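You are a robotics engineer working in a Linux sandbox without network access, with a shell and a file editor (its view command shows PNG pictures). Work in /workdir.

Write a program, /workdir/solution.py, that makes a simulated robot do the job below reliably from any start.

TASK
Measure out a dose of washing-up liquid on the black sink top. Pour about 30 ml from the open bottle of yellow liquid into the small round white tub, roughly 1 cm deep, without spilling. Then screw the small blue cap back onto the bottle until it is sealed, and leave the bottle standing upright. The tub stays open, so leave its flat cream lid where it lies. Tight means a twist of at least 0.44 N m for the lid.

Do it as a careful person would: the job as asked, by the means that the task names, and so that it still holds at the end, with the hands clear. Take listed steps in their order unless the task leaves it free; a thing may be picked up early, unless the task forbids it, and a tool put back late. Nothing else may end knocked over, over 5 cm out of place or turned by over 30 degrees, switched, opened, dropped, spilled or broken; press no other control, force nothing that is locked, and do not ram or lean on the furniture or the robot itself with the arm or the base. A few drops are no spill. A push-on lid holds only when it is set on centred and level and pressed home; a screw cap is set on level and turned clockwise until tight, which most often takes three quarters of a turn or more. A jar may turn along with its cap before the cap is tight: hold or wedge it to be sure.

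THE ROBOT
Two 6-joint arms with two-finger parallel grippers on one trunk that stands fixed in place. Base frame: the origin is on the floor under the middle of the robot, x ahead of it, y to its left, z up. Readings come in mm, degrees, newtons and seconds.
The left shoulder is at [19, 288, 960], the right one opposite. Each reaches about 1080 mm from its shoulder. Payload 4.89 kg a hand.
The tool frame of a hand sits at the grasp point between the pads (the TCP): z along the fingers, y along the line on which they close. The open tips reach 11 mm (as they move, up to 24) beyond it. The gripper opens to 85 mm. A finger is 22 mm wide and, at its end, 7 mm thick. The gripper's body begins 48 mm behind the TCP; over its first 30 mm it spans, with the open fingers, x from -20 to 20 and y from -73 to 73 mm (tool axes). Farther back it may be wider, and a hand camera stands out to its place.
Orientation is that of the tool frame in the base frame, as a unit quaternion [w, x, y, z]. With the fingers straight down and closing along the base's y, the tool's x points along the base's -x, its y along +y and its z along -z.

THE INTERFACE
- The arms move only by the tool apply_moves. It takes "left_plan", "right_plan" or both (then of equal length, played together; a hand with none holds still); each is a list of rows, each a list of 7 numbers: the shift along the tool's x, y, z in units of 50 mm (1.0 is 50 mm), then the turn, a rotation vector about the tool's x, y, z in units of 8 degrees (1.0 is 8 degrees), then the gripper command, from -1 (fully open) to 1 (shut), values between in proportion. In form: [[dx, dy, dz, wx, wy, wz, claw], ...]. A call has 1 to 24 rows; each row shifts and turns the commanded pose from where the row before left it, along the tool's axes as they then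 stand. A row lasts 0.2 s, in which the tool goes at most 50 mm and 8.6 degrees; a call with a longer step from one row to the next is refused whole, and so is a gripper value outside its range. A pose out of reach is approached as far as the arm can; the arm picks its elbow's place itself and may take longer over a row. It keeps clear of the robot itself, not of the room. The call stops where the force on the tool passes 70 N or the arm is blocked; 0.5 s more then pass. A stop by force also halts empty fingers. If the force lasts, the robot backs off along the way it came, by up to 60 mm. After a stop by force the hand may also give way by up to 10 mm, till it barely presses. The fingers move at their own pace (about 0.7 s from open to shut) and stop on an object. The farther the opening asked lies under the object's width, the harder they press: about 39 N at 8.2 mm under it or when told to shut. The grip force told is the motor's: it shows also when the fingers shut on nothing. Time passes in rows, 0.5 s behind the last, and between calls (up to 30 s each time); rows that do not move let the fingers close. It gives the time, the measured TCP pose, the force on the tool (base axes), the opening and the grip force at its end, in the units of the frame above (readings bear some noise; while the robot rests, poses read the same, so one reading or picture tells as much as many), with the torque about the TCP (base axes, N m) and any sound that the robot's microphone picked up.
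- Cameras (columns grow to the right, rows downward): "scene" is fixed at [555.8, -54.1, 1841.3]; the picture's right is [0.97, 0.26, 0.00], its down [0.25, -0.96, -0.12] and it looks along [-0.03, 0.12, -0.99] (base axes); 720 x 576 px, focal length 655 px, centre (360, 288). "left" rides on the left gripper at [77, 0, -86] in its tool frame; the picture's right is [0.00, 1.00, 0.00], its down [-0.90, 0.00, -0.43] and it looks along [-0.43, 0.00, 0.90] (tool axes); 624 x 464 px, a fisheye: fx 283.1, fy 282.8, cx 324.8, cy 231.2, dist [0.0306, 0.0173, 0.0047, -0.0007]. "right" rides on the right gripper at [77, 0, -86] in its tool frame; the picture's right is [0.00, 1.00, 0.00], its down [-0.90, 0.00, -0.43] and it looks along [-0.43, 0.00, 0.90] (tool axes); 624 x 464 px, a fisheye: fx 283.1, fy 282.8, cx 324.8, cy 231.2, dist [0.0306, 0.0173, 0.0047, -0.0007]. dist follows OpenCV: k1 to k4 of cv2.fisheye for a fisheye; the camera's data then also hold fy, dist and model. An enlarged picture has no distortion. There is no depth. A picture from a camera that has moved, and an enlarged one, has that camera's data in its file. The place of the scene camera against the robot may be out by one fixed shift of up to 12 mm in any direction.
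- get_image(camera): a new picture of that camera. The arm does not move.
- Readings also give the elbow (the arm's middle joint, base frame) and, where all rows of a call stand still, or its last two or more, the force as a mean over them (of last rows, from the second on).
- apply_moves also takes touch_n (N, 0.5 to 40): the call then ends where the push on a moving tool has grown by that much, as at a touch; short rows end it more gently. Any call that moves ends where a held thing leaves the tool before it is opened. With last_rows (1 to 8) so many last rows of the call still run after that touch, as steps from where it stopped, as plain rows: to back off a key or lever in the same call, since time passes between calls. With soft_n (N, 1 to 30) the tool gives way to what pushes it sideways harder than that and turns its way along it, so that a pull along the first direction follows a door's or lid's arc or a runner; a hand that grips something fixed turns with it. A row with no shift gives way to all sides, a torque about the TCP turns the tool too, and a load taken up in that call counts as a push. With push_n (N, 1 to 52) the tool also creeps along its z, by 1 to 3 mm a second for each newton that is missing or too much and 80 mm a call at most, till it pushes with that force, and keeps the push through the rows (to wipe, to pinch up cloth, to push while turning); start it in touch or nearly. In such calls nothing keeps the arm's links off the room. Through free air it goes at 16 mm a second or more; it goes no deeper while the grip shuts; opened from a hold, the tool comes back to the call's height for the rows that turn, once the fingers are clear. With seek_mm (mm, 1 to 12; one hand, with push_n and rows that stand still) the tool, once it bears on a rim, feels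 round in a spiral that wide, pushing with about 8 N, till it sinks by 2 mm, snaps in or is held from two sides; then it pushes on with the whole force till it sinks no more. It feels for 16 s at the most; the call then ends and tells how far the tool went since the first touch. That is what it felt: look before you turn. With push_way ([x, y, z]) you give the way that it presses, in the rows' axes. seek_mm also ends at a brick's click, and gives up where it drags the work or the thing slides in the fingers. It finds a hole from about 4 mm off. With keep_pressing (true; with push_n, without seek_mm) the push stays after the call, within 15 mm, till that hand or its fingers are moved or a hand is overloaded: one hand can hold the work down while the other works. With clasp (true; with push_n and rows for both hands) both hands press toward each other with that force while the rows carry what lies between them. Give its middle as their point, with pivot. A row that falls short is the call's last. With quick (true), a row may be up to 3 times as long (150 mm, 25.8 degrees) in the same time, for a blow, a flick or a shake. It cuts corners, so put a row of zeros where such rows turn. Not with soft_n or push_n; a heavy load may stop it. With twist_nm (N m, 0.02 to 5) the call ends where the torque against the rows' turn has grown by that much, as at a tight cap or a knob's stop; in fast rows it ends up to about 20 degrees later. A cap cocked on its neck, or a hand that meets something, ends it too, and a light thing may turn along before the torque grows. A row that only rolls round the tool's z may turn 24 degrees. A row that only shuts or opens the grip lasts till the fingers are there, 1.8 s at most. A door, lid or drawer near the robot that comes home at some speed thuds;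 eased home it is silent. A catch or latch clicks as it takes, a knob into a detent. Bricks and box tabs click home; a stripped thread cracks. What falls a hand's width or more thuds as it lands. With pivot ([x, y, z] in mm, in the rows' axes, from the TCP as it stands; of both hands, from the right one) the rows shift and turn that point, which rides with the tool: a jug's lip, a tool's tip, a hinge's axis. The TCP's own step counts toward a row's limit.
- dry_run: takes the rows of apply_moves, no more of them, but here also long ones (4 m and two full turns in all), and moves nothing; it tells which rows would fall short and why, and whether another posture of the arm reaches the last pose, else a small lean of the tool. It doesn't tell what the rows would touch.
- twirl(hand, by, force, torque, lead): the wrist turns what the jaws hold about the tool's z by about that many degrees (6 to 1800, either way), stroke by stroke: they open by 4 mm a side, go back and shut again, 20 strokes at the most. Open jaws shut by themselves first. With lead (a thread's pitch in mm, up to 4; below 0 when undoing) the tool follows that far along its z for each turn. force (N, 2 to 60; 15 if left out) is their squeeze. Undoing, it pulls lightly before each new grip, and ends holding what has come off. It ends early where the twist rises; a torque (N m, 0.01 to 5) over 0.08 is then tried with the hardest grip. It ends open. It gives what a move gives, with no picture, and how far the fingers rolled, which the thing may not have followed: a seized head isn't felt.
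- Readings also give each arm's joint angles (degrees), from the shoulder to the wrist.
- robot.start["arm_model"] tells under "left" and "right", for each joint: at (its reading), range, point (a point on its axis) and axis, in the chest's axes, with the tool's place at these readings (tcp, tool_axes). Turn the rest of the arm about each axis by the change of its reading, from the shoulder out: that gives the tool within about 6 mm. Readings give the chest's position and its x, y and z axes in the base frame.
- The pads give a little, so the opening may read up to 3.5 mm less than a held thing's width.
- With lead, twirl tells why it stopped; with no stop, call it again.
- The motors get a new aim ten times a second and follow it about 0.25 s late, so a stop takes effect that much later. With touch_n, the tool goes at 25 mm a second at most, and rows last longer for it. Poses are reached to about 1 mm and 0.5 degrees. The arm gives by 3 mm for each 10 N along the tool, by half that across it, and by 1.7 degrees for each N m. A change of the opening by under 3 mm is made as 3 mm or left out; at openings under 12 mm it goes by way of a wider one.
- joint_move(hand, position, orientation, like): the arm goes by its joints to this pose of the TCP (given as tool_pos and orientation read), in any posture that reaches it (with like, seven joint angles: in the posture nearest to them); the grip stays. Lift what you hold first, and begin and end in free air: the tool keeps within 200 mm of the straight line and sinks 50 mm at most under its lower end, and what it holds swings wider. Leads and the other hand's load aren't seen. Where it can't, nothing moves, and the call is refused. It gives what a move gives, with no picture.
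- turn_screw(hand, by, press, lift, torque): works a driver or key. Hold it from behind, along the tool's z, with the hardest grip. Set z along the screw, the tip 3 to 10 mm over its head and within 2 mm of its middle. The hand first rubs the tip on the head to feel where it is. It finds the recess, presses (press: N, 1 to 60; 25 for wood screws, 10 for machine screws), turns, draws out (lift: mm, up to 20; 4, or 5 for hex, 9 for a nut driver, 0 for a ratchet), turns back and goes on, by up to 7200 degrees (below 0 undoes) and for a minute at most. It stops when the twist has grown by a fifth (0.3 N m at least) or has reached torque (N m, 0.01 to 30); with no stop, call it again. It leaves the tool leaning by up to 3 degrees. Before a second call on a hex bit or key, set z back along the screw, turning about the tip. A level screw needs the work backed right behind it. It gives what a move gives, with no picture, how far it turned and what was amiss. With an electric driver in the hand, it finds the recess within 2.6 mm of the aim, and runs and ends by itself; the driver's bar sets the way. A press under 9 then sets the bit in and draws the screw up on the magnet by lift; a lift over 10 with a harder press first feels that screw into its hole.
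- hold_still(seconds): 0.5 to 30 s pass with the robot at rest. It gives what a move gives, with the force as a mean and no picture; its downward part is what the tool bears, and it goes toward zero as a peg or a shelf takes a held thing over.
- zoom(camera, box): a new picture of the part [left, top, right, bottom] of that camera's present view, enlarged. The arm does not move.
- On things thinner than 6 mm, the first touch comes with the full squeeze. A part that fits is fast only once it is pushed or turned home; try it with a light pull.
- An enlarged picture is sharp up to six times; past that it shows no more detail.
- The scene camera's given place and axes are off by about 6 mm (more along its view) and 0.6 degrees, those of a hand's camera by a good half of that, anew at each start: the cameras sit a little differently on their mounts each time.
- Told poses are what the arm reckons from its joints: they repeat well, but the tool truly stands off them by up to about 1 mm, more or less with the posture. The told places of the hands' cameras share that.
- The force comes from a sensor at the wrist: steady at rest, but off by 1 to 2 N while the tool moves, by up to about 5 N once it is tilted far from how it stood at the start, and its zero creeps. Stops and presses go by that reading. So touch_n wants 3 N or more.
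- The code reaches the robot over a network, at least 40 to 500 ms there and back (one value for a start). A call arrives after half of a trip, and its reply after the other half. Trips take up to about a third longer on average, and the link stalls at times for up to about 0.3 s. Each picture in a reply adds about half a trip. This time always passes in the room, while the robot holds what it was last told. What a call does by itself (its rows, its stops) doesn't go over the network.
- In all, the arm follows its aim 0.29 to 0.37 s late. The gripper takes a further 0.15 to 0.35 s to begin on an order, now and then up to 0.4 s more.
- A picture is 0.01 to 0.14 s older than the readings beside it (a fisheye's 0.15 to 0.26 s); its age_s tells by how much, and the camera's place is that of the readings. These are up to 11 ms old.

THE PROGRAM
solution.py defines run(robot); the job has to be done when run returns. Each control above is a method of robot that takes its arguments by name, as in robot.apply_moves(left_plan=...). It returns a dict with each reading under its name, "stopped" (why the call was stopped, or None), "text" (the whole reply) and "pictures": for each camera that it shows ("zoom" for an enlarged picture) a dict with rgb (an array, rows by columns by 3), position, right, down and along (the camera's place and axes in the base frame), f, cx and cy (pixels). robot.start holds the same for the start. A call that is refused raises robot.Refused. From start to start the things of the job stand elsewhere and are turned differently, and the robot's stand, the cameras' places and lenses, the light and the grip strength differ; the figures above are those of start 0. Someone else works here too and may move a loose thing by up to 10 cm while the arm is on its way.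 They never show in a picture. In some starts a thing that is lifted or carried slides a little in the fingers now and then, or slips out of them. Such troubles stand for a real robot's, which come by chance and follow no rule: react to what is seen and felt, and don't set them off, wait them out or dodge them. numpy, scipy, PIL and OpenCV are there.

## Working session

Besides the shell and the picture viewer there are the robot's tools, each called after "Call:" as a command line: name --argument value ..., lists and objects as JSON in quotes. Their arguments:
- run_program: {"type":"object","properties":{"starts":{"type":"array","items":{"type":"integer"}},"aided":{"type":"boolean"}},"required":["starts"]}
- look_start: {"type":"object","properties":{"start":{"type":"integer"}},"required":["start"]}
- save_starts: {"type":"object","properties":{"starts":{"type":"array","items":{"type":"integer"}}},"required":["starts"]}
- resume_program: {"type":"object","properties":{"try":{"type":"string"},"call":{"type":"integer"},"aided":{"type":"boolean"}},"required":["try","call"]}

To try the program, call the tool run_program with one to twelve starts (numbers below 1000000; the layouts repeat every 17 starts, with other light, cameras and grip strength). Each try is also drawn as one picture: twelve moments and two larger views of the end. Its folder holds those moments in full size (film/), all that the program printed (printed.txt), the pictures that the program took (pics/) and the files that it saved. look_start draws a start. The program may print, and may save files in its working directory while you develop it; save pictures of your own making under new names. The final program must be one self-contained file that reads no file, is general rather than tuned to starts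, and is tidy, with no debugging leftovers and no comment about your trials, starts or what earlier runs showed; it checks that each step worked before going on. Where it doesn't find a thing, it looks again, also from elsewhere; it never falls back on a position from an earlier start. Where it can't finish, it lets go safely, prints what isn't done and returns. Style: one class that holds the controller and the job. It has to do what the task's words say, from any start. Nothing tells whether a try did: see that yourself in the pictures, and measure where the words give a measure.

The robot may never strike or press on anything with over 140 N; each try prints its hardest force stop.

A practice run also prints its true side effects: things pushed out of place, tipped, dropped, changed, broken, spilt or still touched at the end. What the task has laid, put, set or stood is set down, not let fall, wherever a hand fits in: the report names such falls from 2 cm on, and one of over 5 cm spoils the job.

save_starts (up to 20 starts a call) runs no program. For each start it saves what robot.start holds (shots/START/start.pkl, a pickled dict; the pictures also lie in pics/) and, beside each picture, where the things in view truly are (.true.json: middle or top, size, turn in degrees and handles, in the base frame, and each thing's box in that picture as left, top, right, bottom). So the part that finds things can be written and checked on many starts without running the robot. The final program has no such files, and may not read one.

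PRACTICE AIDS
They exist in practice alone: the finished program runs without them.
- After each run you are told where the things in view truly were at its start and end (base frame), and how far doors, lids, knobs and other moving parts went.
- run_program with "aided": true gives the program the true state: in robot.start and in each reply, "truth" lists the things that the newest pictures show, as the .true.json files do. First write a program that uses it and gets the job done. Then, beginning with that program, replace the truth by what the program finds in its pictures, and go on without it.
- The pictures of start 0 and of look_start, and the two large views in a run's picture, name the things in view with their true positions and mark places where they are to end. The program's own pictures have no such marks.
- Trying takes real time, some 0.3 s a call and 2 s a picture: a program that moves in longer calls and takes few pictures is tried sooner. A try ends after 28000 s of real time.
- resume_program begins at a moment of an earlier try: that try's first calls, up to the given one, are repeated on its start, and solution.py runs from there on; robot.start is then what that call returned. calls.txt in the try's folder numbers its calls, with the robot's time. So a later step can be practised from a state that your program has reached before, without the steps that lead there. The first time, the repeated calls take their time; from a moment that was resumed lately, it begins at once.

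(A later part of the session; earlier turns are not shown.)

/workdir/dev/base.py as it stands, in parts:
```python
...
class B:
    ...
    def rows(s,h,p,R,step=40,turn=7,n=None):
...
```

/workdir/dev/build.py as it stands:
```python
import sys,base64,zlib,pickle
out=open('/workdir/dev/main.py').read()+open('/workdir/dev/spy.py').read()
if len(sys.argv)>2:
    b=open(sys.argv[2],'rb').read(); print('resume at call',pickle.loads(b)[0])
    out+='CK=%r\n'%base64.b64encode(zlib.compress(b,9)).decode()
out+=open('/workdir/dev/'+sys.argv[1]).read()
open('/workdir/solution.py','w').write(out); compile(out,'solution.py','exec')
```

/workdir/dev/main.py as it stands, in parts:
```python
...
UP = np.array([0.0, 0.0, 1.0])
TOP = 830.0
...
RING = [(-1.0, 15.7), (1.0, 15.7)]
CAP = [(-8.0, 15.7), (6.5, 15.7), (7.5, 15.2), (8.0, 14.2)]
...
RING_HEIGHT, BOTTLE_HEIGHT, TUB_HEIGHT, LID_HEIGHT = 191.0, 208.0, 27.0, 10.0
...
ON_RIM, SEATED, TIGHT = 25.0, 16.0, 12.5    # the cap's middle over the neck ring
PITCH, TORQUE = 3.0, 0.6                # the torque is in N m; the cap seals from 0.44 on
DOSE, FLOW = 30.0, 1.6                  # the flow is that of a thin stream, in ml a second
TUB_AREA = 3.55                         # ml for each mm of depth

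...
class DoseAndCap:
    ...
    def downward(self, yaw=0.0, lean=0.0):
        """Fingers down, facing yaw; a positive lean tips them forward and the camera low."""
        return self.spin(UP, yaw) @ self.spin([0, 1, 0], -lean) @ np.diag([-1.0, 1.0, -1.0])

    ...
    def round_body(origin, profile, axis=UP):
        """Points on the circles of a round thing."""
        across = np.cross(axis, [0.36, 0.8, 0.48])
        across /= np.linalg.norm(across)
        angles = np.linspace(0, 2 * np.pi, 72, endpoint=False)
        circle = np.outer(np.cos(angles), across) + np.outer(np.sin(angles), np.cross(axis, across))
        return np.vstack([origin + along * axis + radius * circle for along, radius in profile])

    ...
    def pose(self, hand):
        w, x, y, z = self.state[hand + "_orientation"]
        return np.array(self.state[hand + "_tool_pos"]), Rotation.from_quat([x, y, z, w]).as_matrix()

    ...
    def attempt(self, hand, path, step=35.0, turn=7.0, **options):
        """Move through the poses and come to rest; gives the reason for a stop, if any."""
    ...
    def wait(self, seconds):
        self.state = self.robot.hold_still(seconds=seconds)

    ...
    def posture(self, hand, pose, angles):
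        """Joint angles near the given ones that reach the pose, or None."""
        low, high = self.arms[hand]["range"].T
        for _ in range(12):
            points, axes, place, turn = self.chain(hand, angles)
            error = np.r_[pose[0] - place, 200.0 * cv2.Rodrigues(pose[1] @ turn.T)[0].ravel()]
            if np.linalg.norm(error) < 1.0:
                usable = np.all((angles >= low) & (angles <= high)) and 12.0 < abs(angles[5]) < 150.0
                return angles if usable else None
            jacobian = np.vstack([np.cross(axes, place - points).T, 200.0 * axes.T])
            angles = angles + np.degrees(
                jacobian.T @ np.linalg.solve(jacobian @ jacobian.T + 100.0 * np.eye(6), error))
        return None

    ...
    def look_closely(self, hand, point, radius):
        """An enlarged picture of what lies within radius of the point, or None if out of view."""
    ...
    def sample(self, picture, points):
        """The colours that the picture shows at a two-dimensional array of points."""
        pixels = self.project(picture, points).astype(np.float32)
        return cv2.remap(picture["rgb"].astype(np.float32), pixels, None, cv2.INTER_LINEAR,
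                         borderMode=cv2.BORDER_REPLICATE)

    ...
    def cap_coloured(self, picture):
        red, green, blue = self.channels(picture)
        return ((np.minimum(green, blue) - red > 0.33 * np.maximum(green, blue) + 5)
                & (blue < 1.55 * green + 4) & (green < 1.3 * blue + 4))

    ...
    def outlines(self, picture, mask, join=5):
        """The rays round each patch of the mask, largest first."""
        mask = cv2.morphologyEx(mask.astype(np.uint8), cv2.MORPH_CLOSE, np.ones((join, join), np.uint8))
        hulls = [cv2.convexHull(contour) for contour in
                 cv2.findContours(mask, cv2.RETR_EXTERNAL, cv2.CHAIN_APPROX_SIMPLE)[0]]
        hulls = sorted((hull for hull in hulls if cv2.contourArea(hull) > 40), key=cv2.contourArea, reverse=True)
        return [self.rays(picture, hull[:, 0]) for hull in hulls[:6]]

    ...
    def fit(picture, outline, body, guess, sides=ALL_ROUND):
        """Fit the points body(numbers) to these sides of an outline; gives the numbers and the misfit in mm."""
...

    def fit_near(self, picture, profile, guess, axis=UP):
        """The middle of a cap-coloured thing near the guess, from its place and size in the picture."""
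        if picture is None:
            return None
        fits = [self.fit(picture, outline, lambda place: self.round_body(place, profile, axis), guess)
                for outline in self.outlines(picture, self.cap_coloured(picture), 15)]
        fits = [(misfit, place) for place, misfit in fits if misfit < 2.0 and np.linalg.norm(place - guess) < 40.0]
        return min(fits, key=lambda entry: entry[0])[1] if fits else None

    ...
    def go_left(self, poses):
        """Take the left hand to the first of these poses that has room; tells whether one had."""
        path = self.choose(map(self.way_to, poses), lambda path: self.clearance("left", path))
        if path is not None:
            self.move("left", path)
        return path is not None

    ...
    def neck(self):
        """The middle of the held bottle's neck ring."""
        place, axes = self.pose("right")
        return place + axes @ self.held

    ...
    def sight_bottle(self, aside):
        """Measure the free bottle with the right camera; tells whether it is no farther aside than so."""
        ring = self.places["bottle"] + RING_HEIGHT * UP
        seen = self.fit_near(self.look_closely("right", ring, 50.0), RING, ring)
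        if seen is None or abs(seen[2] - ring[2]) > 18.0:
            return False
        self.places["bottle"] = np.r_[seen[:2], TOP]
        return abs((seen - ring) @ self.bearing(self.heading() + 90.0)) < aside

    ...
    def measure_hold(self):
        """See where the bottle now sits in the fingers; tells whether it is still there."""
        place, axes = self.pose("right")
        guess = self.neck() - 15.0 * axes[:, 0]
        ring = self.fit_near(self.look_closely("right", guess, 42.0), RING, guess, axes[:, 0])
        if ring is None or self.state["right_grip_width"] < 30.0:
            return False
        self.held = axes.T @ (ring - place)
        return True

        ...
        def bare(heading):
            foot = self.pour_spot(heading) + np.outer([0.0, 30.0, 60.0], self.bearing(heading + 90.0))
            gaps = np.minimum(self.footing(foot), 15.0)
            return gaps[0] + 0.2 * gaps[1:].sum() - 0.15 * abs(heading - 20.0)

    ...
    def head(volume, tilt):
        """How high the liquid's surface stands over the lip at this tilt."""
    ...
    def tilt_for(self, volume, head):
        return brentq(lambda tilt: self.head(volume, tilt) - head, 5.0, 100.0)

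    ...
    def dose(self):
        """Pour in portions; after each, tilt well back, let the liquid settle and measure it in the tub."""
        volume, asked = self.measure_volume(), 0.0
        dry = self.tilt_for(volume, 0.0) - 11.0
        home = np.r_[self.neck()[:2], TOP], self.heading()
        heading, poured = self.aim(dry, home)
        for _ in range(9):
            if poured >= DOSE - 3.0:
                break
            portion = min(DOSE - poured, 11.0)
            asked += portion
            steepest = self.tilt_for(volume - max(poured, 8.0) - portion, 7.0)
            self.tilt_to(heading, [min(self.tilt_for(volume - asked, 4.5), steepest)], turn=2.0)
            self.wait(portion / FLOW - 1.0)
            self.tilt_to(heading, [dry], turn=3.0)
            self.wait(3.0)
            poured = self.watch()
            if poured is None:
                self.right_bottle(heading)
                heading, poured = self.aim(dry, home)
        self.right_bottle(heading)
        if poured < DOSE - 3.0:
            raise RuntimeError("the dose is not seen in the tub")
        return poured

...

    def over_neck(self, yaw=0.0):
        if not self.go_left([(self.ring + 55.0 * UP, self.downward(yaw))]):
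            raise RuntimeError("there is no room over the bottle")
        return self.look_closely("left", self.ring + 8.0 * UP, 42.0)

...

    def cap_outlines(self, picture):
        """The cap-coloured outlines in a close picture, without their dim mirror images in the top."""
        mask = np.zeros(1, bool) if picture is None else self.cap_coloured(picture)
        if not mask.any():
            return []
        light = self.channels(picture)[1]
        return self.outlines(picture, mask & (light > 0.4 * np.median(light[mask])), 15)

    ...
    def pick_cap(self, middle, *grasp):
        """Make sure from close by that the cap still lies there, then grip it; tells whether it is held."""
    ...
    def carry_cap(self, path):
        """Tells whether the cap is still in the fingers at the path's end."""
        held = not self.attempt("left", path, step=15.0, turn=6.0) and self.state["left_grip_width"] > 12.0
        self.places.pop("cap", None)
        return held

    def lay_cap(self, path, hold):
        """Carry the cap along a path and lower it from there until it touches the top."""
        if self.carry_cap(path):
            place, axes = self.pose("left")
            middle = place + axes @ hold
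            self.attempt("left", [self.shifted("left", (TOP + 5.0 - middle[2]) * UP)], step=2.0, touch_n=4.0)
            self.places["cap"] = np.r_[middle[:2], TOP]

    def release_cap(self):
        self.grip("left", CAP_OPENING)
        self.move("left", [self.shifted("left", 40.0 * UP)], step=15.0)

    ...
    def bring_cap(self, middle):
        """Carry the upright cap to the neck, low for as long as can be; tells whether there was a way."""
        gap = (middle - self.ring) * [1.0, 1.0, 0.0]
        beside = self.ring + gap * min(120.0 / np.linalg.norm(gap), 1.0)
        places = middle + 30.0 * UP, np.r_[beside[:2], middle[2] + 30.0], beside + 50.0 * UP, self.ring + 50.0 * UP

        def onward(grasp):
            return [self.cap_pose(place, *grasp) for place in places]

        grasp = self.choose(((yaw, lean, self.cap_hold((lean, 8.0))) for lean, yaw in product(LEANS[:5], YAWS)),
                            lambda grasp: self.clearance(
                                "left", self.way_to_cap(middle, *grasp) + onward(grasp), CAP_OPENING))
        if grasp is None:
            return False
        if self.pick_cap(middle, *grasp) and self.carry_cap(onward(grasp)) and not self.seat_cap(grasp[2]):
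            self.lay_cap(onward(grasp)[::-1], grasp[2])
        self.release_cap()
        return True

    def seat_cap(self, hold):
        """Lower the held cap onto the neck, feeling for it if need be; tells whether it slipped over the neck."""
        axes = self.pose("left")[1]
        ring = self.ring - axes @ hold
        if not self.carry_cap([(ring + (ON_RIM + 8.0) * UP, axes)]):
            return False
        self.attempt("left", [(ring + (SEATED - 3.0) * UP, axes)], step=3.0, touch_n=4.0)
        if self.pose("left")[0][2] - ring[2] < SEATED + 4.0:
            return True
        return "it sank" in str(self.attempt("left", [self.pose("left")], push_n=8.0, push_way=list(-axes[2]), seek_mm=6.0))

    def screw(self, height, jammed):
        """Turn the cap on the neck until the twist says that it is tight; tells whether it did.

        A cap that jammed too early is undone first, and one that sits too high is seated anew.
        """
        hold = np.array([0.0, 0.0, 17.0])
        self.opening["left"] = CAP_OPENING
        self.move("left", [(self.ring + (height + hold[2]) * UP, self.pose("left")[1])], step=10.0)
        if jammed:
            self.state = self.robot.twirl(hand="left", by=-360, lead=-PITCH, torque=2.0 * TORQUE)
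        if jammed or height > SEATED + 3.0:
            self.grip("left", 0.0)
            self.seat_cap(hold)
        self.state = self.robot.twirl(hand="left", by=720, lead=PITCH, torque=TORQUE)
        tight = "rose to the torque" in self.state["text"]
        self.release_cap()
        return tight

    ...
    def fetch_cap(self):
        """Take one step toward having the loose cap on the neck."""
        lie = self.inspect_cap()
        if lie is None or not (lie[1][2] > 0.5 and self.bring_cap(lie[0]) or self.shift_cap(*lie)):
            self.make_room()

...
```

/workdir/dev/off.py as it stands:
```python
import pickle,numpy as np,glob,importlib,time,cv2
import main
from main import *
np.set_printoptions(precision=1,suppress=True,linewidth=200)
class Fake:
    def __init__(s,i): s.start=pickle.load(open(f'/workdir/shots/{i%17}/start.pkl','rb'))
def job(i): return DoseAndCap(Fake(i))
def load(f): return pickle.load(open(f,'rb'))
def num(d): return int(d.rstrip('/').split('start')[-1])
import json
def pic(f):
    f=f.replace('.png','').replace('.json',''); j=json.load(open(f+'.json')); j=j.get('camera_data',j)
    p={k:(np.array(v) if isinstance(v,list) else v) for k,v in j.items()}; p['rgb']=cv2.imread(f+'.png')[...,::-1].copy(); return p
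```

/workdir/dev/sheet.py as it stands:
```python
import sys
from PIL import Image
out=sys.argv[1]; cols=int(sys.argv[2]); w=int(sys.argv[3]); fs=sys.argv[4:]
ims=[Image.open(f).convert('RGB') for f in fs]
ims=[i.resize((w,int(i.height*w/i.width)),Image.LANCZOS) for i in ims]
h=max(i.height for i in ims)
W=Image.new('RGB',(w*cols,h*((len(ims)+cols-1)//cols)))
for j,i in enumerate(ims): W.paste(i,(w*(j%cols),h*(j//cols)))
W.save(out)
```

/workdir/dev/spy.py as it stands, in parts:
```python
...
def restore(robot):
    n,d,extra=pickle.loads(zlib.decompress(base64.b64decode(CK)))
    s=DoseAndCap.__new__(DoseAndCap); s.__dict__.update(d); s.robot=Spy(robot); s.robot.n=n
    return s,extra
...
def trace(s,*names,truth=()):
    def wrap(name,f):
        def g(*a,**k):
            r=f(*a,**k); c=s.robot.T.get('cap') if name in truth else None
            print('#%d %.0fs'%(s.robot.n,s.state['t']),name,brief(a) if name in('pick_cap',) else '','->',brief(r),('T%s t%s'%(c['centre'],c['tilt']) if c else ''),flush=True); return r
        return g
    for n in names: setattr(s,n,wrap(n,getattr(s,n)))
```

View /tmp/a.png

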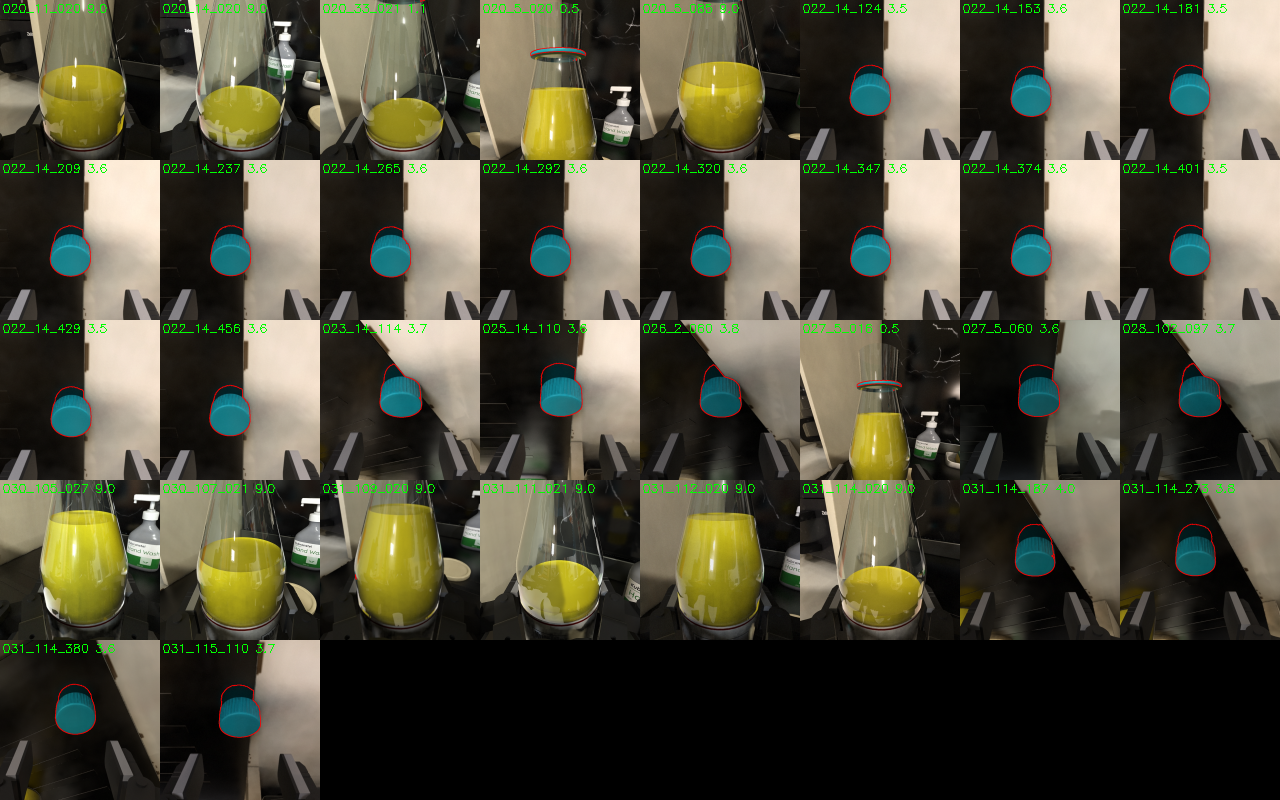

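```bash
cd /workdir/dev; d=../runs/031_start111; sed -n 84,140p $d/calls.txt | grep -v dry_run | tr '\n' ';' | cut -c1-1500; ls $d $d/film; python sheet.py /tmp/a.png 4 320 $d/pics/{101,114,132,145,159,167}_zoom.png
```

```text
91 163.1 s apply_moves;92 163.5 s zoom;93 165.3 s apply_moves;94 167.2 s apply_moves;95 172.9 s apply_moves;96 175.6 s apply_moves;97 177.1 s apply_moves;98 179.0 s apply_moves;99 197.1 s apply_moves;100 202.8 s apply_moves;101 205.7 s apply_moves;102 210.0 s apply_moves;103 211.7 s apply_moves;104 213.4 s apply_moves;106 218.5 s apply_moves;107 218.8 s zoom;118 228.0 s apply_moves;119 228.3 s zoom;120 230.2 s apply_moves;121 232.5 s apply_moves;122 238.2 s apply_moves;123 241.0 s apply_moves;124 242.5 s apply_moves;125 244.3 s apply_moves;126 252.2 s apply_moves;127 253.9 s apply_moves;128 255.6 s apply_moves;130 258.6 s apply_moves;131 259.0 s zoom;132 260.9 s apply_moves;133 289.0 s twirl;134 290.7 s apply_moves;135 292.4 s apply_moves;137 295.2 s apply_moves;138 295.6 s zoom;139 297.6 s apply_moves;140 299.6 s apply_moves;
../runs/031_start111:
calls.txt
ck_dosed.pkl
ck_neck.pkl
ck_taken.pkl
film
film.png
pics
printed.txt
solution.py

../runs/031_start111/film:
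00_0s.png
01_20s.png
02_38s.png
03_52s.png
04_75s.png
05_102s.png
06_120s.png
07_144s.png
08_173s.png
09_210s.png
10_252s.png
11_309s.png
```

View /tmp/a.png

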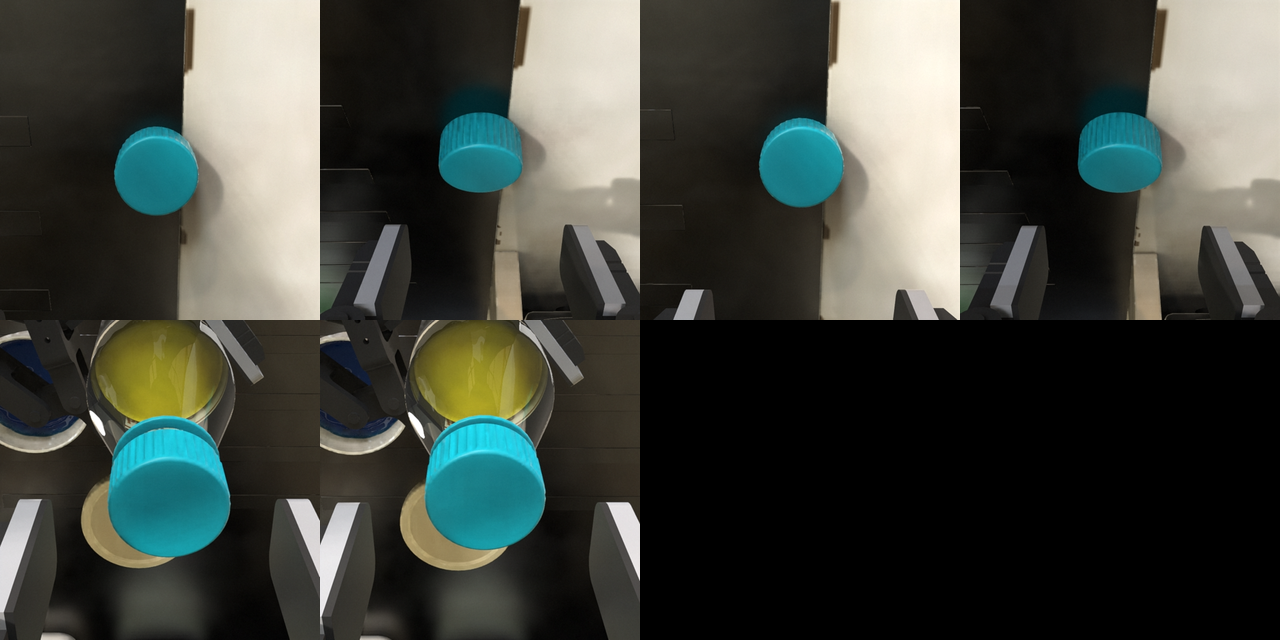

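```bash
cd /workdir/dev; cat > hook11.py <<'E'
def run(robot):
    s,extra=restore(robot); trace(s,'inspect_cap','pick_cap','seat_cap')
    seat=s.seat_cap; att=s.attempt
    def show(tag,hold):
        p,R=s.pose('left'); s.look_closely('left',p+R@hold,30.); T=s.robot.T
        c=np.array(T['cap']['centre']); print(tag,'hold',hold,'true',R.T@(c-p),'cap',c,'tilt',T['cap'].get('tilt'),'bottle',T['detergent bottle']['centre'],'ring',s.ring,'F',s.state['left_force'],'w',s.state['left_grip_width'],'axis',R[:,2].round(2).tolist())
    def seat2(hold):
        show('before',hold)
        def att2(*a,**k):
            r=att(*a,**k); show(str(r)[:150],hold); return r
        s.attempt=att2; r=seat(hold); s.attempt=att; return r
    s.seat_cap=seat2
    s.fetch_cap()
E
python build.py hook11.py ../runs/031_start111/ck_neck.pkl
```

```text
resume at call 77
```

Call:
resume_program --try "031_start111" --call 77 --aided true

```text
start 111: the program ran to its end; ended at 185 s after 26 calls; force stops 0; side effects: detergent is still touched; picture: runs/032_start111/film.png
truly, at the start (base frame, mm): detergent bottle middle [751.0, 106.0, 934.0], turned 69.0 degrees; food tub middle [612.0, -66.0, 844.0], turned -160.0 degrees; silicone spoon middle [500.0, 448.0, 965.0], turned -90.0 degrees; air fryer timer dial middle [698.0, 347.0, 1066.0], turned to 0.0 degrees (shut 0.0, open 270.0); silicone spoon middle [453.0, 495.0, 966.0], turned 180.0 degrees; air fryer temperature dial middle [698.0, 437.0, 1066.0], turned to 0.0 degrees (shut 0.0, open 270.0); silicone spoon middle [547.0, 495.0, 965.0], turned 0.0 degrees; silicone spoon middle [500.0, 540.0, 961.0], turned 89.0 degrees; squashed roll of baking paper middle [780.0, 440.0, 1176.0], turned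 -90.0 degrees; white cloth middle [495.0, 649.0, 1264.0], its own corners [[398.0, 654.0, 955.0], [592.0, 645.0, 947.0], [604.0, 666.0, 1160.0], [396.0, 655.0, 1156.0]], 3% lying open; utensil pot middle [500.0, 495.0, 898.0], turned -90.0 degrees; kitchen tap lever middle [850.0, -219.0, 1029.0], turned to 0.0 degrees (shut 0.0, open 90.0); lid middle [520.0, 220.0, 838.0], turned -90.0 degrees; air fryer basket middle [754.0, 392.0, 922.0], slid to 0.0 (shut 0.0, open 145.0); lid middle [720.0, 0.0, 835.0], turned -90.0 degrees
truly, at the end (base frame, mm): detergent bottle middle [564.0, 11.0, 934.0], turned 81.0 degrees; food tub middle [612.0, -66.0, 844.0], turned -160.0 degrees; lid middle [564.0, 12.0, 1037.0], turned -90.0 degrees; lid middle [720.0, 0.0, 835.0], turned -90.0 degrees; soap dispenser pump middle [870.0, 29.0, 988.0], slid to -0.0 (shut 0.0, open 13.0); soap dispenser middle [870.0, 19.0, 898.0], turned -90.0 degrees; sponge middle [878.0, -131.0, 850.0]; air fryer timer dial middle [698.0, 347.0, 1066.0], turned to 0.0 degrees (shut 0.0, open 270.0); plastic tray middle [878.0, -171.0, 841.0], turned -90.0 degrees; kitchen tap lever middle [850.0, -219.0, 1029.0], turned to 0.0 degrees (shut 0.0, open 90.0); air fryer basket middle [754.0, 392.0, 922.0], slid to 0.0 (shut 0.0, open 145.0); silicone spoon middle [500.0, 448.0, 965.0], turned -90.0 degrees; air fryer temperature dial middle [698.0, 437.0, 1066.0], turned to 0.0 degrees (shut 0.0, open 270.0)
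truly, parts that move: air fryer timer dial turns from 0 (shut) to 270 (open) degrees: 0 at the start, 0 to 0 on the way, 0 at the end; air fryer temperature dial turns from 0 (shut) to 270 (open) degrees: 0 at the start, 0 to 0 on the way, 0 at the end; kitchen tap lever turns from 0 (shut) to 90 (open) degrees: 0 at the start, 0 to 0 on the way, 0 at the end; air fryer basket slides from 0 (shut) to 145 (open) mm: 0 at the start, 0 to 0 on the way, 0 at the end; soap dispenser pump slides from 0 (shut) to 13 (open) mm: -0 at the start, -0 to -0 on the way, -0 at the end
#80 154s inspect_cap  -> ([520.7 220.8 838. ],[0. 0. 1.]) 
#94 167s pick_cap ([520.7 220.8 838. ],0,30,[ 4.  0. 21.2]) -> True 
before hold [ 4.   0.  21.2] true [ 4.4 -0.  21.6] cap [ 565.   12. 1070.] tilt 0 bottle [564.0, 11.0, 934.0] ring [ 564.1   12.2 1021. ] F [-0.2, 1.0, -1.4] w 31.6 axis [0.5, -0.0, -0.87]
None hold [ 4.   0.  21.2] true [ 4.   0.4 21.4] cap [ 564.   13. 1054.] tilt 0 bottle [564.0, 11.0, 934.0] ring [ 564.1   12.2 1021. ] F [0.2, 0.8, -0.9] w 31.6 axis [0.5, -0.0, -0.87]
stopped in row 8 (left hand): the force on the tool changed by as much as was asked; the commanded pose now lies on the row's line, as far along as th hold [ 4.   0.  21.2] true [ 4.   0.3 21.1] cap [ 564.   12. 1037.] tilt 0 bottle [564.0, 12.0, 934.0] ring [ 564.1   12.2 1021. ] F [-0.2, 0.1, -0.8] w 31.6 axis [0.5, -0.0, -0.87]
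#101 181s seat_cap  -> True
```

```bash
cd /workdir/dev; cat > hook12.py <<'E'
def run(robot):
    s,extra=restore(robot); s.state=robot.start; s.opening['left']=0.; hold=np.array([4.,0,21.2])
    def show(tag):
        p,R=s.pose('left'); s.look_closely('left',p+R@hold,30.); T=s.robot.T
        c=np.array(T['cap']['centre']); print(tag,'| believed',p+R@hold,'true hold',R.T@(c-p),'cap',c,'tilt',T['cap'].get('tilt'),'bottle',T['detergent bottle']['centre'],'F',s.state['left_force'],'w',s.state['left_grip_width'])
    show(str(s.state['stopped'])[:60]); axes=s.pose('left')[1]
    show(s.attempt("left", [s.pose("left")], push_n=8.0, push_way=list(-axes[2]), seek_mm=6.0))
    print(s.state['text'][:600])
E
python build.py hook12.py ../runs/031_start111/ck_neck.pkl
```

```text
resume at call 77
```

Call:
resume_program --try "031_start111" --call 98 --aided true

```text
start 111: the program ran to its end; ended at 198 s after 3 calls; force stops 0; side effects: detergent is still touched; detergent/cap is still touched; picture: runs/033_start111/film.png
truly, at the start (base frame, mm): detergent bottle middle [751.0, 106.0, 934.0], turned 69.0 degrees; food tub middle [612.0, -66.0, 844.0], turned -160.0 degrees; silicone spoon middle [500.0, 448.0, 965.0], turned -90.0 degrees; air fryer timer dial middle [698.0, 347.0, 1066.0], turned to 0.0 degrees (shut 0.0, open 270.0); silicone spoon middle [453.0, 495.0, 966.0], turned 180.0 degrees; air fryer temperature dial middle [698.0, 437.0, 1066.0], turned to 0.0 degrees (shut 0.0, open 270.0); silicone spoon middle [547.0, 495.0, 965.0], turned 0.0 degrees; silicone spoon middle [500.0, 540.0, 961.0], turned 89.0 degrees; squashed roll of baking paper middle [780.0, 440.0, 1176.0], turned -90.0 degrees; white cloth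 middle [495.0, 649.0, 1264.0], its own corners [[398.0, 654.0, 955.0], [592.0, 645.0, 947.0], [604.0, 666.0, 1160.0], [396.0, 655.0, 1156.0]], 3% lying open; utensil pot middle [500.0, 495.0, 898.0], turned -90.0 degrees; kitchen tap lever middle [850.0, -219.0, 1029.0], turned to 0.0 degrees (shut 0.0, open 90.0); lid middle [520.0, 220.0, 838.0], turned -90.0 degrees; air fryer basket middle [754.0, 392.0, 922.0], slid to 0.0 (shut 0.0, open 145.0); lid middle [720.0, 0.0, 835.0], turned -90.0 degrees
truly, at the end (base frame, mm): detergent bottle middle [566.0, 15.0, 935.0], turned 82.0 degrees; food tub middle [612.0, -66.0, 844.0], turned -160.0 degrees; lid middle [569.0, 19.0, 1037.0], turned -89.0 degrees; lid middle [720.0, 0.0, 835.0], turned -90.0 degrees; soap dispenser pump middle [870.0, 29.0, 988.0], slid to -0.0 (shut 0.0, open 13.0); soap dispenser middle [870.0, 19.0, 898.0], turned -90.0 degrees; sponge middle [878.0, -131.0, 850.0]; plastic tray middle [878.0, -171.0, 841.0], turned -90.0 degrees; air fryer basket middle [754.0, 392.0, 922.0], slid to 0.0 (shut 0.0, open 145.0); silicone spoon middle [500.0, 448.0, 965.0], turned -90.0 degrees; air fryer temperature dial middle [698.0, 437.0, 1066.0], turned to 0.0 degrees (shut 0.0, open 270.0)
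truly, parts that move: air fryer timer dial turns from 0 (shut) to 270 (open) degrees: 0 at the start, 0 to 0 on the way, 0 at the end; air fryer temperature dial turns from 0 (shut) to 270 (open) degrees: 0 at the start, 0 to 0 on the way, 0 at the end; kitchen tap lever turns from 0 (shut) to 90 (open) degrees: 0 at the start, 0 to 0 on the way, 0 at the end; air fryer basket slides from 0 (shut) to 145 (open) mm: 0 at the start, 0 to 0 on the way, 0 at the end; soap dispenser pump slides from 0 (shut) to 13 (open) mm: -0 at the start, -0 to -0 on the way, -0 at the end; sink cupboard left door turns from 0 (shut) to 95 (open) degrees: 0 at the start, 0 to 0 on the way, 0 at the end
stopped in row 5 (left hand): the force on the tool changed  | believed [ 564.3   12.5 1045.9] true hold [ 4.3 -0.5 21. ] cap [ 564.   12. 1046.] tilt 0 bottle [564.0, 11.0, 934.0] F [0.1, 0.5, -1.2] w 31.6
None | believed [ 569.7   18.7 1037. ] true hold [ 4.6 -0.7 20.8] cap [ 569.   18. 1037.] tilt 3 bottle [566.0, 15.0, 935.0] F [-5.7, -7.1, 8.4] w 31.6
t: 197.7
left_tool_pos: [562.7, 18.8, 1057.4]
left_orientation: [0.256, -0.007, 0.967, -0.003]
left_force: [-5.7, -7.1, 8.4]
left_mean force: [0.12, 0.53, 6.46]
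left_torque: [-0.17, 0.13, -0.06]
left_grip_width: 31.6
left_grip_force: 42.7
left_joint angles: [32.3, 11.7, 0.0, 101.0, 138.5, 105.3, 29.6]
left_elbow: [128.9, 368.1, 1376.0]
right_tool_pos: [574.3, 21.9, 935.9]
right_orientation: [-0.24, 0.665, 0.244, 0.664]
right_force: [7.4, 10.9, -0.6]
right_mean force: [0.9, 2.27, -0.17]
right_torque: [-0.28, 0.09, -0.07]
right_grip_width: 56.0
right_grip_force: 39.8
right_joint angles: [23.2, 2
```

```bash
cd /workdir/dev; cat > t32.py <<'E'
from ds import *
import re
s=job(0); D=[]
for d in sorted(glob.glob('../runs/028*0[23]')+glob.glob('../runs/03[01]*')):
    t=open(d+'/printed.txt').read(); m=re.search(r'V(\d+\.\d)',t)
    if not m: continue
    V=float(m[1]); W=[float(x) for x in re.findall(r' w(-?\d+\.\d)',t)]
    asked=0; rows=[]; dry=s.tilt_for(V,0)-11
    for a,b in zip(W,W[1:]):
        portion=min(30-a,11); asked+=portion
        tilt=min(s.tilt_for(V-asked,4.5),s.tilt_for(V-max(a,8)-portion,7.))
        rows.append((tilt,portion/1.6-1,a,b))
    D.append((d[-3:],V,dry,rows,W[0]))
    print(d[-3:],'V%.0f dry%.1f w0 %.1f'%(V,dry,W[0]),' | '.join('%.1f h%.1f>%.1f %.1fs +%.0f'%(t,s.head(V-max(a,0),t),s.head(V-max(b,0),t),w,b-max(a,0)) for t,w,a,b in rows))
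pickle.dump(D,open('t32.pkl','wb'))
E
python t32.py
```

```text
102 V387 dry56.1 w0 -8.2 74.0 h7.1>4.0 5.9s +13 | 75.9 h6.3>5.1 5.9s +6 | 77.3 h7.0>5.1 5.9s +11
103 V396 dry52.3 w0 -7.5 71.9 h7.7>5.1 5.9s +9 | 74.3 h7.6>5.1 5.9s +11 | 76.0 h7.1>4.9 5.6s +11
104 V286 dry68.9 w0 -6.0 82.8 h5.7>5.7 5.9s +-6 | 83.4 h6.8>6.0 5.9s +8 | 84.0 h7.1>6.9 5.9s +2 | 84.5 h8.0>7.0 5.9s +9 | 85.1 h8.1>7.1 5.9s +10
105 V392 dry54.2 w0 -7.5 72.9 h7.4>6.1 5.9s +5 | 75.0 h8.4>6.4 5.9s +8 | 76.6 h8.3>5.7 5.9s +14 | 77.0 h6.2>5.5 1.1s +4
106 V332 dry65.6 w0 -6.7 80.1 h5.9>5.9 5.9s +-6 | 80.8 h7.1>5.5 5.9s +13 | 81.5 h6.7>6.3 5.9s +4 | 82.1 h7.5>6.1 5.9s +12
107 V361 dry62.0 w0 -5.3 77.7 h6.3>6.3 5.9s +-1 | 78.8 h7.9>5.7 5.9s +14 | 79.7 h7.1>5.5 5.9s +11 | 80.0 h6.1>5.2 2.0s +7
108 V390 dry55.1 w0 -8.9 73.5 h7.3>5.0 5.9s +9 | 75.4 h7.3>4.6 5.9s +13 | 76.6 h6.1>4.3 4.2s +10
109 V396 dry52.5 w0 -9.6 72.0 h7.6>5.7 5.9s +7 | 74.4 h8.1>5.4 5.9s +11 | 76.1 h7.5>4.4 5.9s +16
110 V300 dry68.1 w0 -6.7 82.1 h5.7>5.7 5.9s +-4 | 82.7 h6.8>5.5 5.9s +12 | 83.2 h6.6>5.9 5.9s +7 | 83.8 h7.0>6.4 5.6s +5 | 84.1 h7.0>6.0 2.4s +10
111 V297 dry68.3 w0 -6.0 82.2 h5.7>5.7 5.9s +-5 | 82.8 h6.8>5.7 5.9s +10 | 83.4 h6.9>6.2 5.9s +6 | 83.9 h7.3>6.4 5.9s +8 | 84.2 h6.9>5.7 2.0s +12
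112 V393 dry53.9 w0 -8.2 72.8 h7.4>5.0 5.9s +9 | 74.9 h7.4>3.6 5.9s +18 | 75.5 h4.3>3.4 1.1s +4
113 V355 dry62.9 w0 -7.5 78.3 h6.2>6.2 5.9s +-6 | 79.3 h7.7>6.1 5.9s +10 | 80.1 h7.4>6.8 5.9s +5 | 80.8 h8.0>7.0 5.9s +8 | 81.2 h7.7>6.7 3.3s +8
114 V300 dry68.1 w0 -6.7 82.0 h5.7>5.7 5.9s +-5 | 82.6 h6.8>6.8 5.9s +-1 | 83.2 h8.0>6.9 5.9s +10 | 83.8 h8.0>7.0 5.9s +9 | 84.3 h8.1>7.0 5.6s +10
115 V376 dry59.0 w0 -7.5 75.8 h6.7>4.9 5.9s +9 | 77.2 h6.8>5.5 5.9s +7 | 78.4 h7.2>5.9 5.9s +8 | 78.9 h6.8>6.0 2.9s +5
118 V298 dry68.2 w0 -4.6 82.2 h5.7>5.7 5.9s +-5 | 82.8 h6.8>6.3 5.9s +5 | 83.3 h7.4>6.4 5.9s +9 | 83.9 h7.5>6.9 5.9s +6 | 84.4 h7.9>7.0 5.1s +9
```

```bash
cd /workdir/dev; python - <<'E'
s=open('main.py').read()
def rep(a,b,n=1):
    global s
    assert s.count(a)==n,(a,s.count(a)); s=s.replace(a,b)
rep('''DOSE, FLOW = 30.0, 1.6                  # the flow is that of a thin stream, in ml a second
''','''DOSE, ENOUGH = 30.0, 26.5               # past ENOUGH, even the least portion would overshoot
FLOW = 2.5                              # the most that a thin stream gives, in ml a second
''')
rep('''        for _ in range(9):
            if poured >= DOSE - 3.0:
                break
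''','''        for _ in range(12):
            if poured >= ENOUGH:
                break
''')
rep("self.wait(portion / FLOW - 1.0)","self.wait(float(np.clip((ENOUGH - poured) / FLOW, 0.5, 6.0)))")
rep("if poured < DOSE - 3.0:","if poured < ENOUGH:")
rep('''    def fit_near(self, picture, profile, guess, axis=UP):
        """The middle of a cap-coloured thing near the guess, from its place and size in the picture."""
        if picture is None:
            return None
        fits = [self.fit(picture, outline, lambda place: self.round_body(place, profile, axis), guess)
                for outline in self.outlines(picture, self.cap_coloured(picture), 15)]
        fits = [(misfit, place) for place, misfit in fits if misfit < 2.0 and np.linalg.norm(place - guess) < 40.0]
''','''    def fit_ring(self, picture, guess, axis=UP, tolerance=2.0):
        """The middle of the neck ring near the guess, from its place and size in the picture, or None."""
        if picture is None:
            return None
        fits = [self.fit(picture, outline, lambda place: self.round_body(place, RING, axis), guess)
                for join in (3, 15) for outline in self.outlines(picture, self.cap_coloured(picture), join)]
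        fits = [(misfit, place) for place, misfit in fits if misfit < tolerance and np.linalg.norm(place - guess) < 40]
''')
rep('self.fit_near(self.look_closely("right", ring, 50.0), RING, ring)','self.fit_ring(self.look_closely("right", ring, 50.0), ring)')
rep('self.fit_near(self.look_closely("right", guess, 42.0), RING, guess, axes[:, 0])','self.fit_ring(self.look_closely("right", guess, 42.0), guess, axes[:, 0])')
a=s.index('    def over_neck(self'); b=s.index('    def cap_outlines(self')
s=s[:a]+'''    def neck_views(self, *yaws):
        """Look down on the bottle's neck at one yaw after another; gives each yaw with its picture."""
        for yaw in yaws:
            if self.go_left([(self.ring + 55.0 * UP, self.downward(yaw))]):
                yield yaw, self.look_closely("left", self.ring + 8.0 * UP, 42.0)
        raise RuntimeError("the bottle's neck is not clearly seen")

    def locate_neck(self):
        """Look down on the ring from two sides, which gives both its place and the left camera's offset."""
        self.ring, yaws, rows, sights = self.neck(), [], [], []
        for yaw, picture in self.neck_views(30.0, -50.0, 5.0, -25.0, 55.0, -75.0):
            seen = self.fit_ring(picture, self.ring, tolerance=0.45)
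            if seen is not None:
                yaws.append(yaw)
                rows.append(np.column_stack([np.eye(3)[:, :2], -self.pose("left")[1]]))
                sights.append(seen - (TOP + RING_HEIGHT) * UP)
                if np.ptp(yaws) >= 50.0:
                    break
        solution = np.linalg.lstsq(np.vstack(rows), np.concatenate(sights), rcond=None)[0]
        self.ring = np.r_[solution[:2], TOP + RING_HEIGHT]
        self.camera_error["left"] += solution[2:]

    def cap_height(self):
        """How high the cap's middle sits over the ring, or None if the neck is bare."""
        def capped(numbers):
            ring = np.r_[numbers[:2], self.ring[2]]
            return np.vstack([self.round_body(ring, RING), self.round_body(ring + numbers[2] * UP, CAP)])

        for _, picture in self.neck_views(0.0, 30.0, -40.0):
            mask = self.cap_coloured(picture)
            top = self.round_body(self.ring, [(SEATED + 8.0, 2.0), (SEATED + 8.0, 6.0)])
            if self.sample(dict(picture, rgb=mask), top[None]).mean() < 0.6:
                if self.fit_ring(picture, self.ring) is not None:
                    return None
                continue
            for outline in self.outlines(picture, mask, 25):
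                (x, y, height), misfit = self.fit(picture, outline, capped, np.r_[self.ring[:2], SEATED])
                if misfit < CAPPED_MISFIT and np.linalg.norm([x, y] - self.ring[:2]) < 12.0:
                    return height

'''+s[b:]
rep('''        if self.pick_cap(middle, *grasp) and self.carry_cap(onward(grasp)) and not self.seat_cap(grasp[2]):
            self.lay_cap(onward(grasp)[::-1], grasp[2])
        self.release_cap()
        return True
''','''        if self.pick_cap(middle, *grasp) and self.carry_cap(onward(grasp)) and not self.seat_cap(grasp[2]):
            self.lay_cap(onward(grasp)[::-1], grasp[2])
        self.release_cap()
        if "cap" in self.places:
            self.locate_neck()
        return True
''')
a=s.index('    def seat_cap(self'); b=s.index('    def screw(self')
s=s[:a]+'''    def seat_cap(self, hold):
        """Lower the held cap onto the neck, feeling for it if need be; tells whether it slipped over the neck."""
        def sunk():
            return self.pose("left")[0][2] - ring[2] < SEATED + 4.0

        axes = self.pose("left")[1]
        ring = self.ring - axes @ hold
        if not self.carry_cap([(ring + (ON_RIM + 8.0) * UP, axes)]):
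            return False
        self.attempt("left", [(ring + (SEATED - 3.0) * UP, axes)], step=3.0, touch_n=4.0)
        for feeling in ({}, {"seek_mm": 6.0}):
            if not sunk():
                self.attempt("left", [self.pose("left")] * 8, push_n=8.0, push_way=list(-axes[2]), **feeling)
        return sunk()

'''+s[b:]
open('main.py','w').write(s)
E
cat > t33.py <<'E'
from ds import *
s=job(0)
for d in sorted(glob.glob('../runs/02[678]*')+glob.glob('../runs/03[01]*')):
    if not os.path.exists(d+'/ck_neck.pkl'): continue
    n,D,e=load(d+'/ck_neck.pkl'); s.ring=D['ring']; out=[]
    for f in sorted(glob.glob(d+'/pics/*_zoom.png')):
        p=pic(f)
        if not(1150<p['position'][2]<1175 and p['along'][2]<-0.8 and abs(np.linalg.norm((p['position']-D['ring'])[:2])-77)<25): continue
        R=np.array([-0.9*p['down']-0.43*p['along'],p['right'],0.9*p['along']-0.43*p['down']]).T
        p['position']=p['position']+R@D['camera_error']['left']
        mask=s.cap_coloured(p); top=s.round_body(s.ring,[(24.,2.),(24.,6.)]); c=s.sample(dict(p,rgb=mask),top[None]).mean()
        def capped(x):
            r=np.r_[x[:2],s.ring[2]]; return np.vstack([s.round_body(r,RING),s.round_body(r+x[2]*UP,CAP)])
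        if c<0.6:
            r=s.fit_ring(p,s.ring,tolerance=.45); out.append('bare%.2f %s'%(c,None if r is None else '%.1f'%np.linalg.norm(r-s.ring)))
        else:
            x,mf=s.fit(p,s.outlines(p,mask,25)[0],capped,np.r_[s.ring[:2],16]); out.append('cap%.2f h%.1f mf%.2f'%(c,x[2],mf))
    print(d[-6:],' | '.join(out))
E
python t33.py
```

```text
art102 bare0.36 0.0 | bare0.36 0.0 | cap1.00 h15.3 mf0.12 | cap1.00 h12.4 mf0.11 | cap1.00 h12.4 mf0.12
art103 bare0.30 0.1 | bare0.36 0.1 | cap1.00 h15.5 mf0.12 | cap1.00 h12.5 mf0.12 | cap1.00 h12.5 mf0.11
art104 bare0.31 0.1 | bare0.35 0.1 | cap1.00 h15.4 mf0.13 | cap1.00 h12.3 mf0.12 | cap1.00 h12.4 mf0.13
art105 bare0.41 0.0 | bare0.33 0.1 | cap1.00 h15.4 mf0.12 | cap1.00 h12.5 mf0.12 | cap1.00 h12.5 mf0.13
art106 bare0.43 0.1 | bare0.37 0.0 | cap1.00 h15.3 mf0.11 | cap1.00 h12.3 mf0.11 | cap1.00 h12.3 mf0.10
art107 bare0.35 0.1 | bare0.41 0.1 | cap1.00 h15.1 mf0.11 | cap1.00 h12.3 mf0.12 | cap1.00 h12.3 mf0.12
art108 bare0.32 0.3 | bare0.34 0.3 | cap1.00 h15.5 mf0.11 | cap1.00 h12.6 mf0.16 | cap1.00 h12.6 mf0.15
art109 bare0.46 0.1 | bare0.34 0.1 | cap1.00 h15.3 mf0.11 | cap1.00 h12.2 mf0.12 | cap1.00 h12.3 mf0.12
art110 bare0.33 0.4 | bare0.33 0.4 | cap1.00 h15.4 mf0.11 | cap1.00 h12.5 mf0.12 | cap1.00 h12.2 mf0.10
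art111 bare0.35 0.1 | bare0.30 0.1 | cap1.00 h15.7 mf0.13 | cap1.00 h12.6 mf0.13 | cap1.00 h12.4 mf0.11
art112 bare0.33 0.2 | bare0.34 0.2 | cap1.00 h15.4 mf0.09 | cap1.00 h12.4 mf0.10 | cap1.00 h12.7 mf0.10
art113 bare0.34 0.0 | bare0.35 0.0 | cap1.00 h15.4 mf0.11 | cap1.00 h12.6 mf0.11 | cap1.00 h12.5 mf0.12
art114 bare0.15 13.0 | bare0.12 7.9
art115 bare0.35 0.1 | bare0.35 0.1 | cap1.00 h15.6 mf0.13 | cap1.00 h12.4 mf0.13 | cap1.00 h12.4 mf0.12
art118 bare0.39 0.2 | bare0.38 0.2 | cap1.00 h15.8 mf0.10 | cap1.00 h12.7 mf0.09 | cap1.00 h12.7 mf0.09
```

```bash
cd /workdir/dev; python - <<'E'
s=open('main.py').read()
def rep(a,b,n=1):
    global s
    assert s.count(a)==n,(a,s.count(a)); s=s.replace(a,b)
rep('''        for _, picture in self.neck_views(0.0, 30.0, -40.0):
''','''        for views, (_, picture) in enumerate(self.neck_views(0.0, 30.0, -40.0, -15.0), 1):
''')
rep("top[None]).mean() < 0.6:","top[None]).mean() < 0.8:")
rep("if misfit < CAPPED_MISFIT and","if misfit < 0.6 * views and")
open('main.py','w').write(s)
E
cat > /tmp/a.py <<'E'
import sys; sys.path.insert(0,'/workdir/dev')
from ds import *
s=job(0); rows=[];S=[]
for f in ('109','112'):
    p=pic('/workdir/runs/031_start114/pics/%s_zoom'%f); R=np.array([-0.9*p['down']-0.43*p['along'],p['right'],0.9*p['along']-0.43*p['down']]).T
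    x=s.fit_ring(p,np.array([686.,8,1021]),tolerance=.45); print(x); rows.append(np.column_stack([np.eye(3)[:,:2],-R])); S.append(x-1021*UP)
print(np.linalg.lstsq(np.vstack(rows),np.concatenate(S),rcond=None)[0])
E
python /tmp/a.py; python build.py hook9.py
```

```text
[ 685.5    9.7 1016. ]
[ 687.3    9.  1015.6]
[686.    8.3   0.3  -1.5  -5.2]
```

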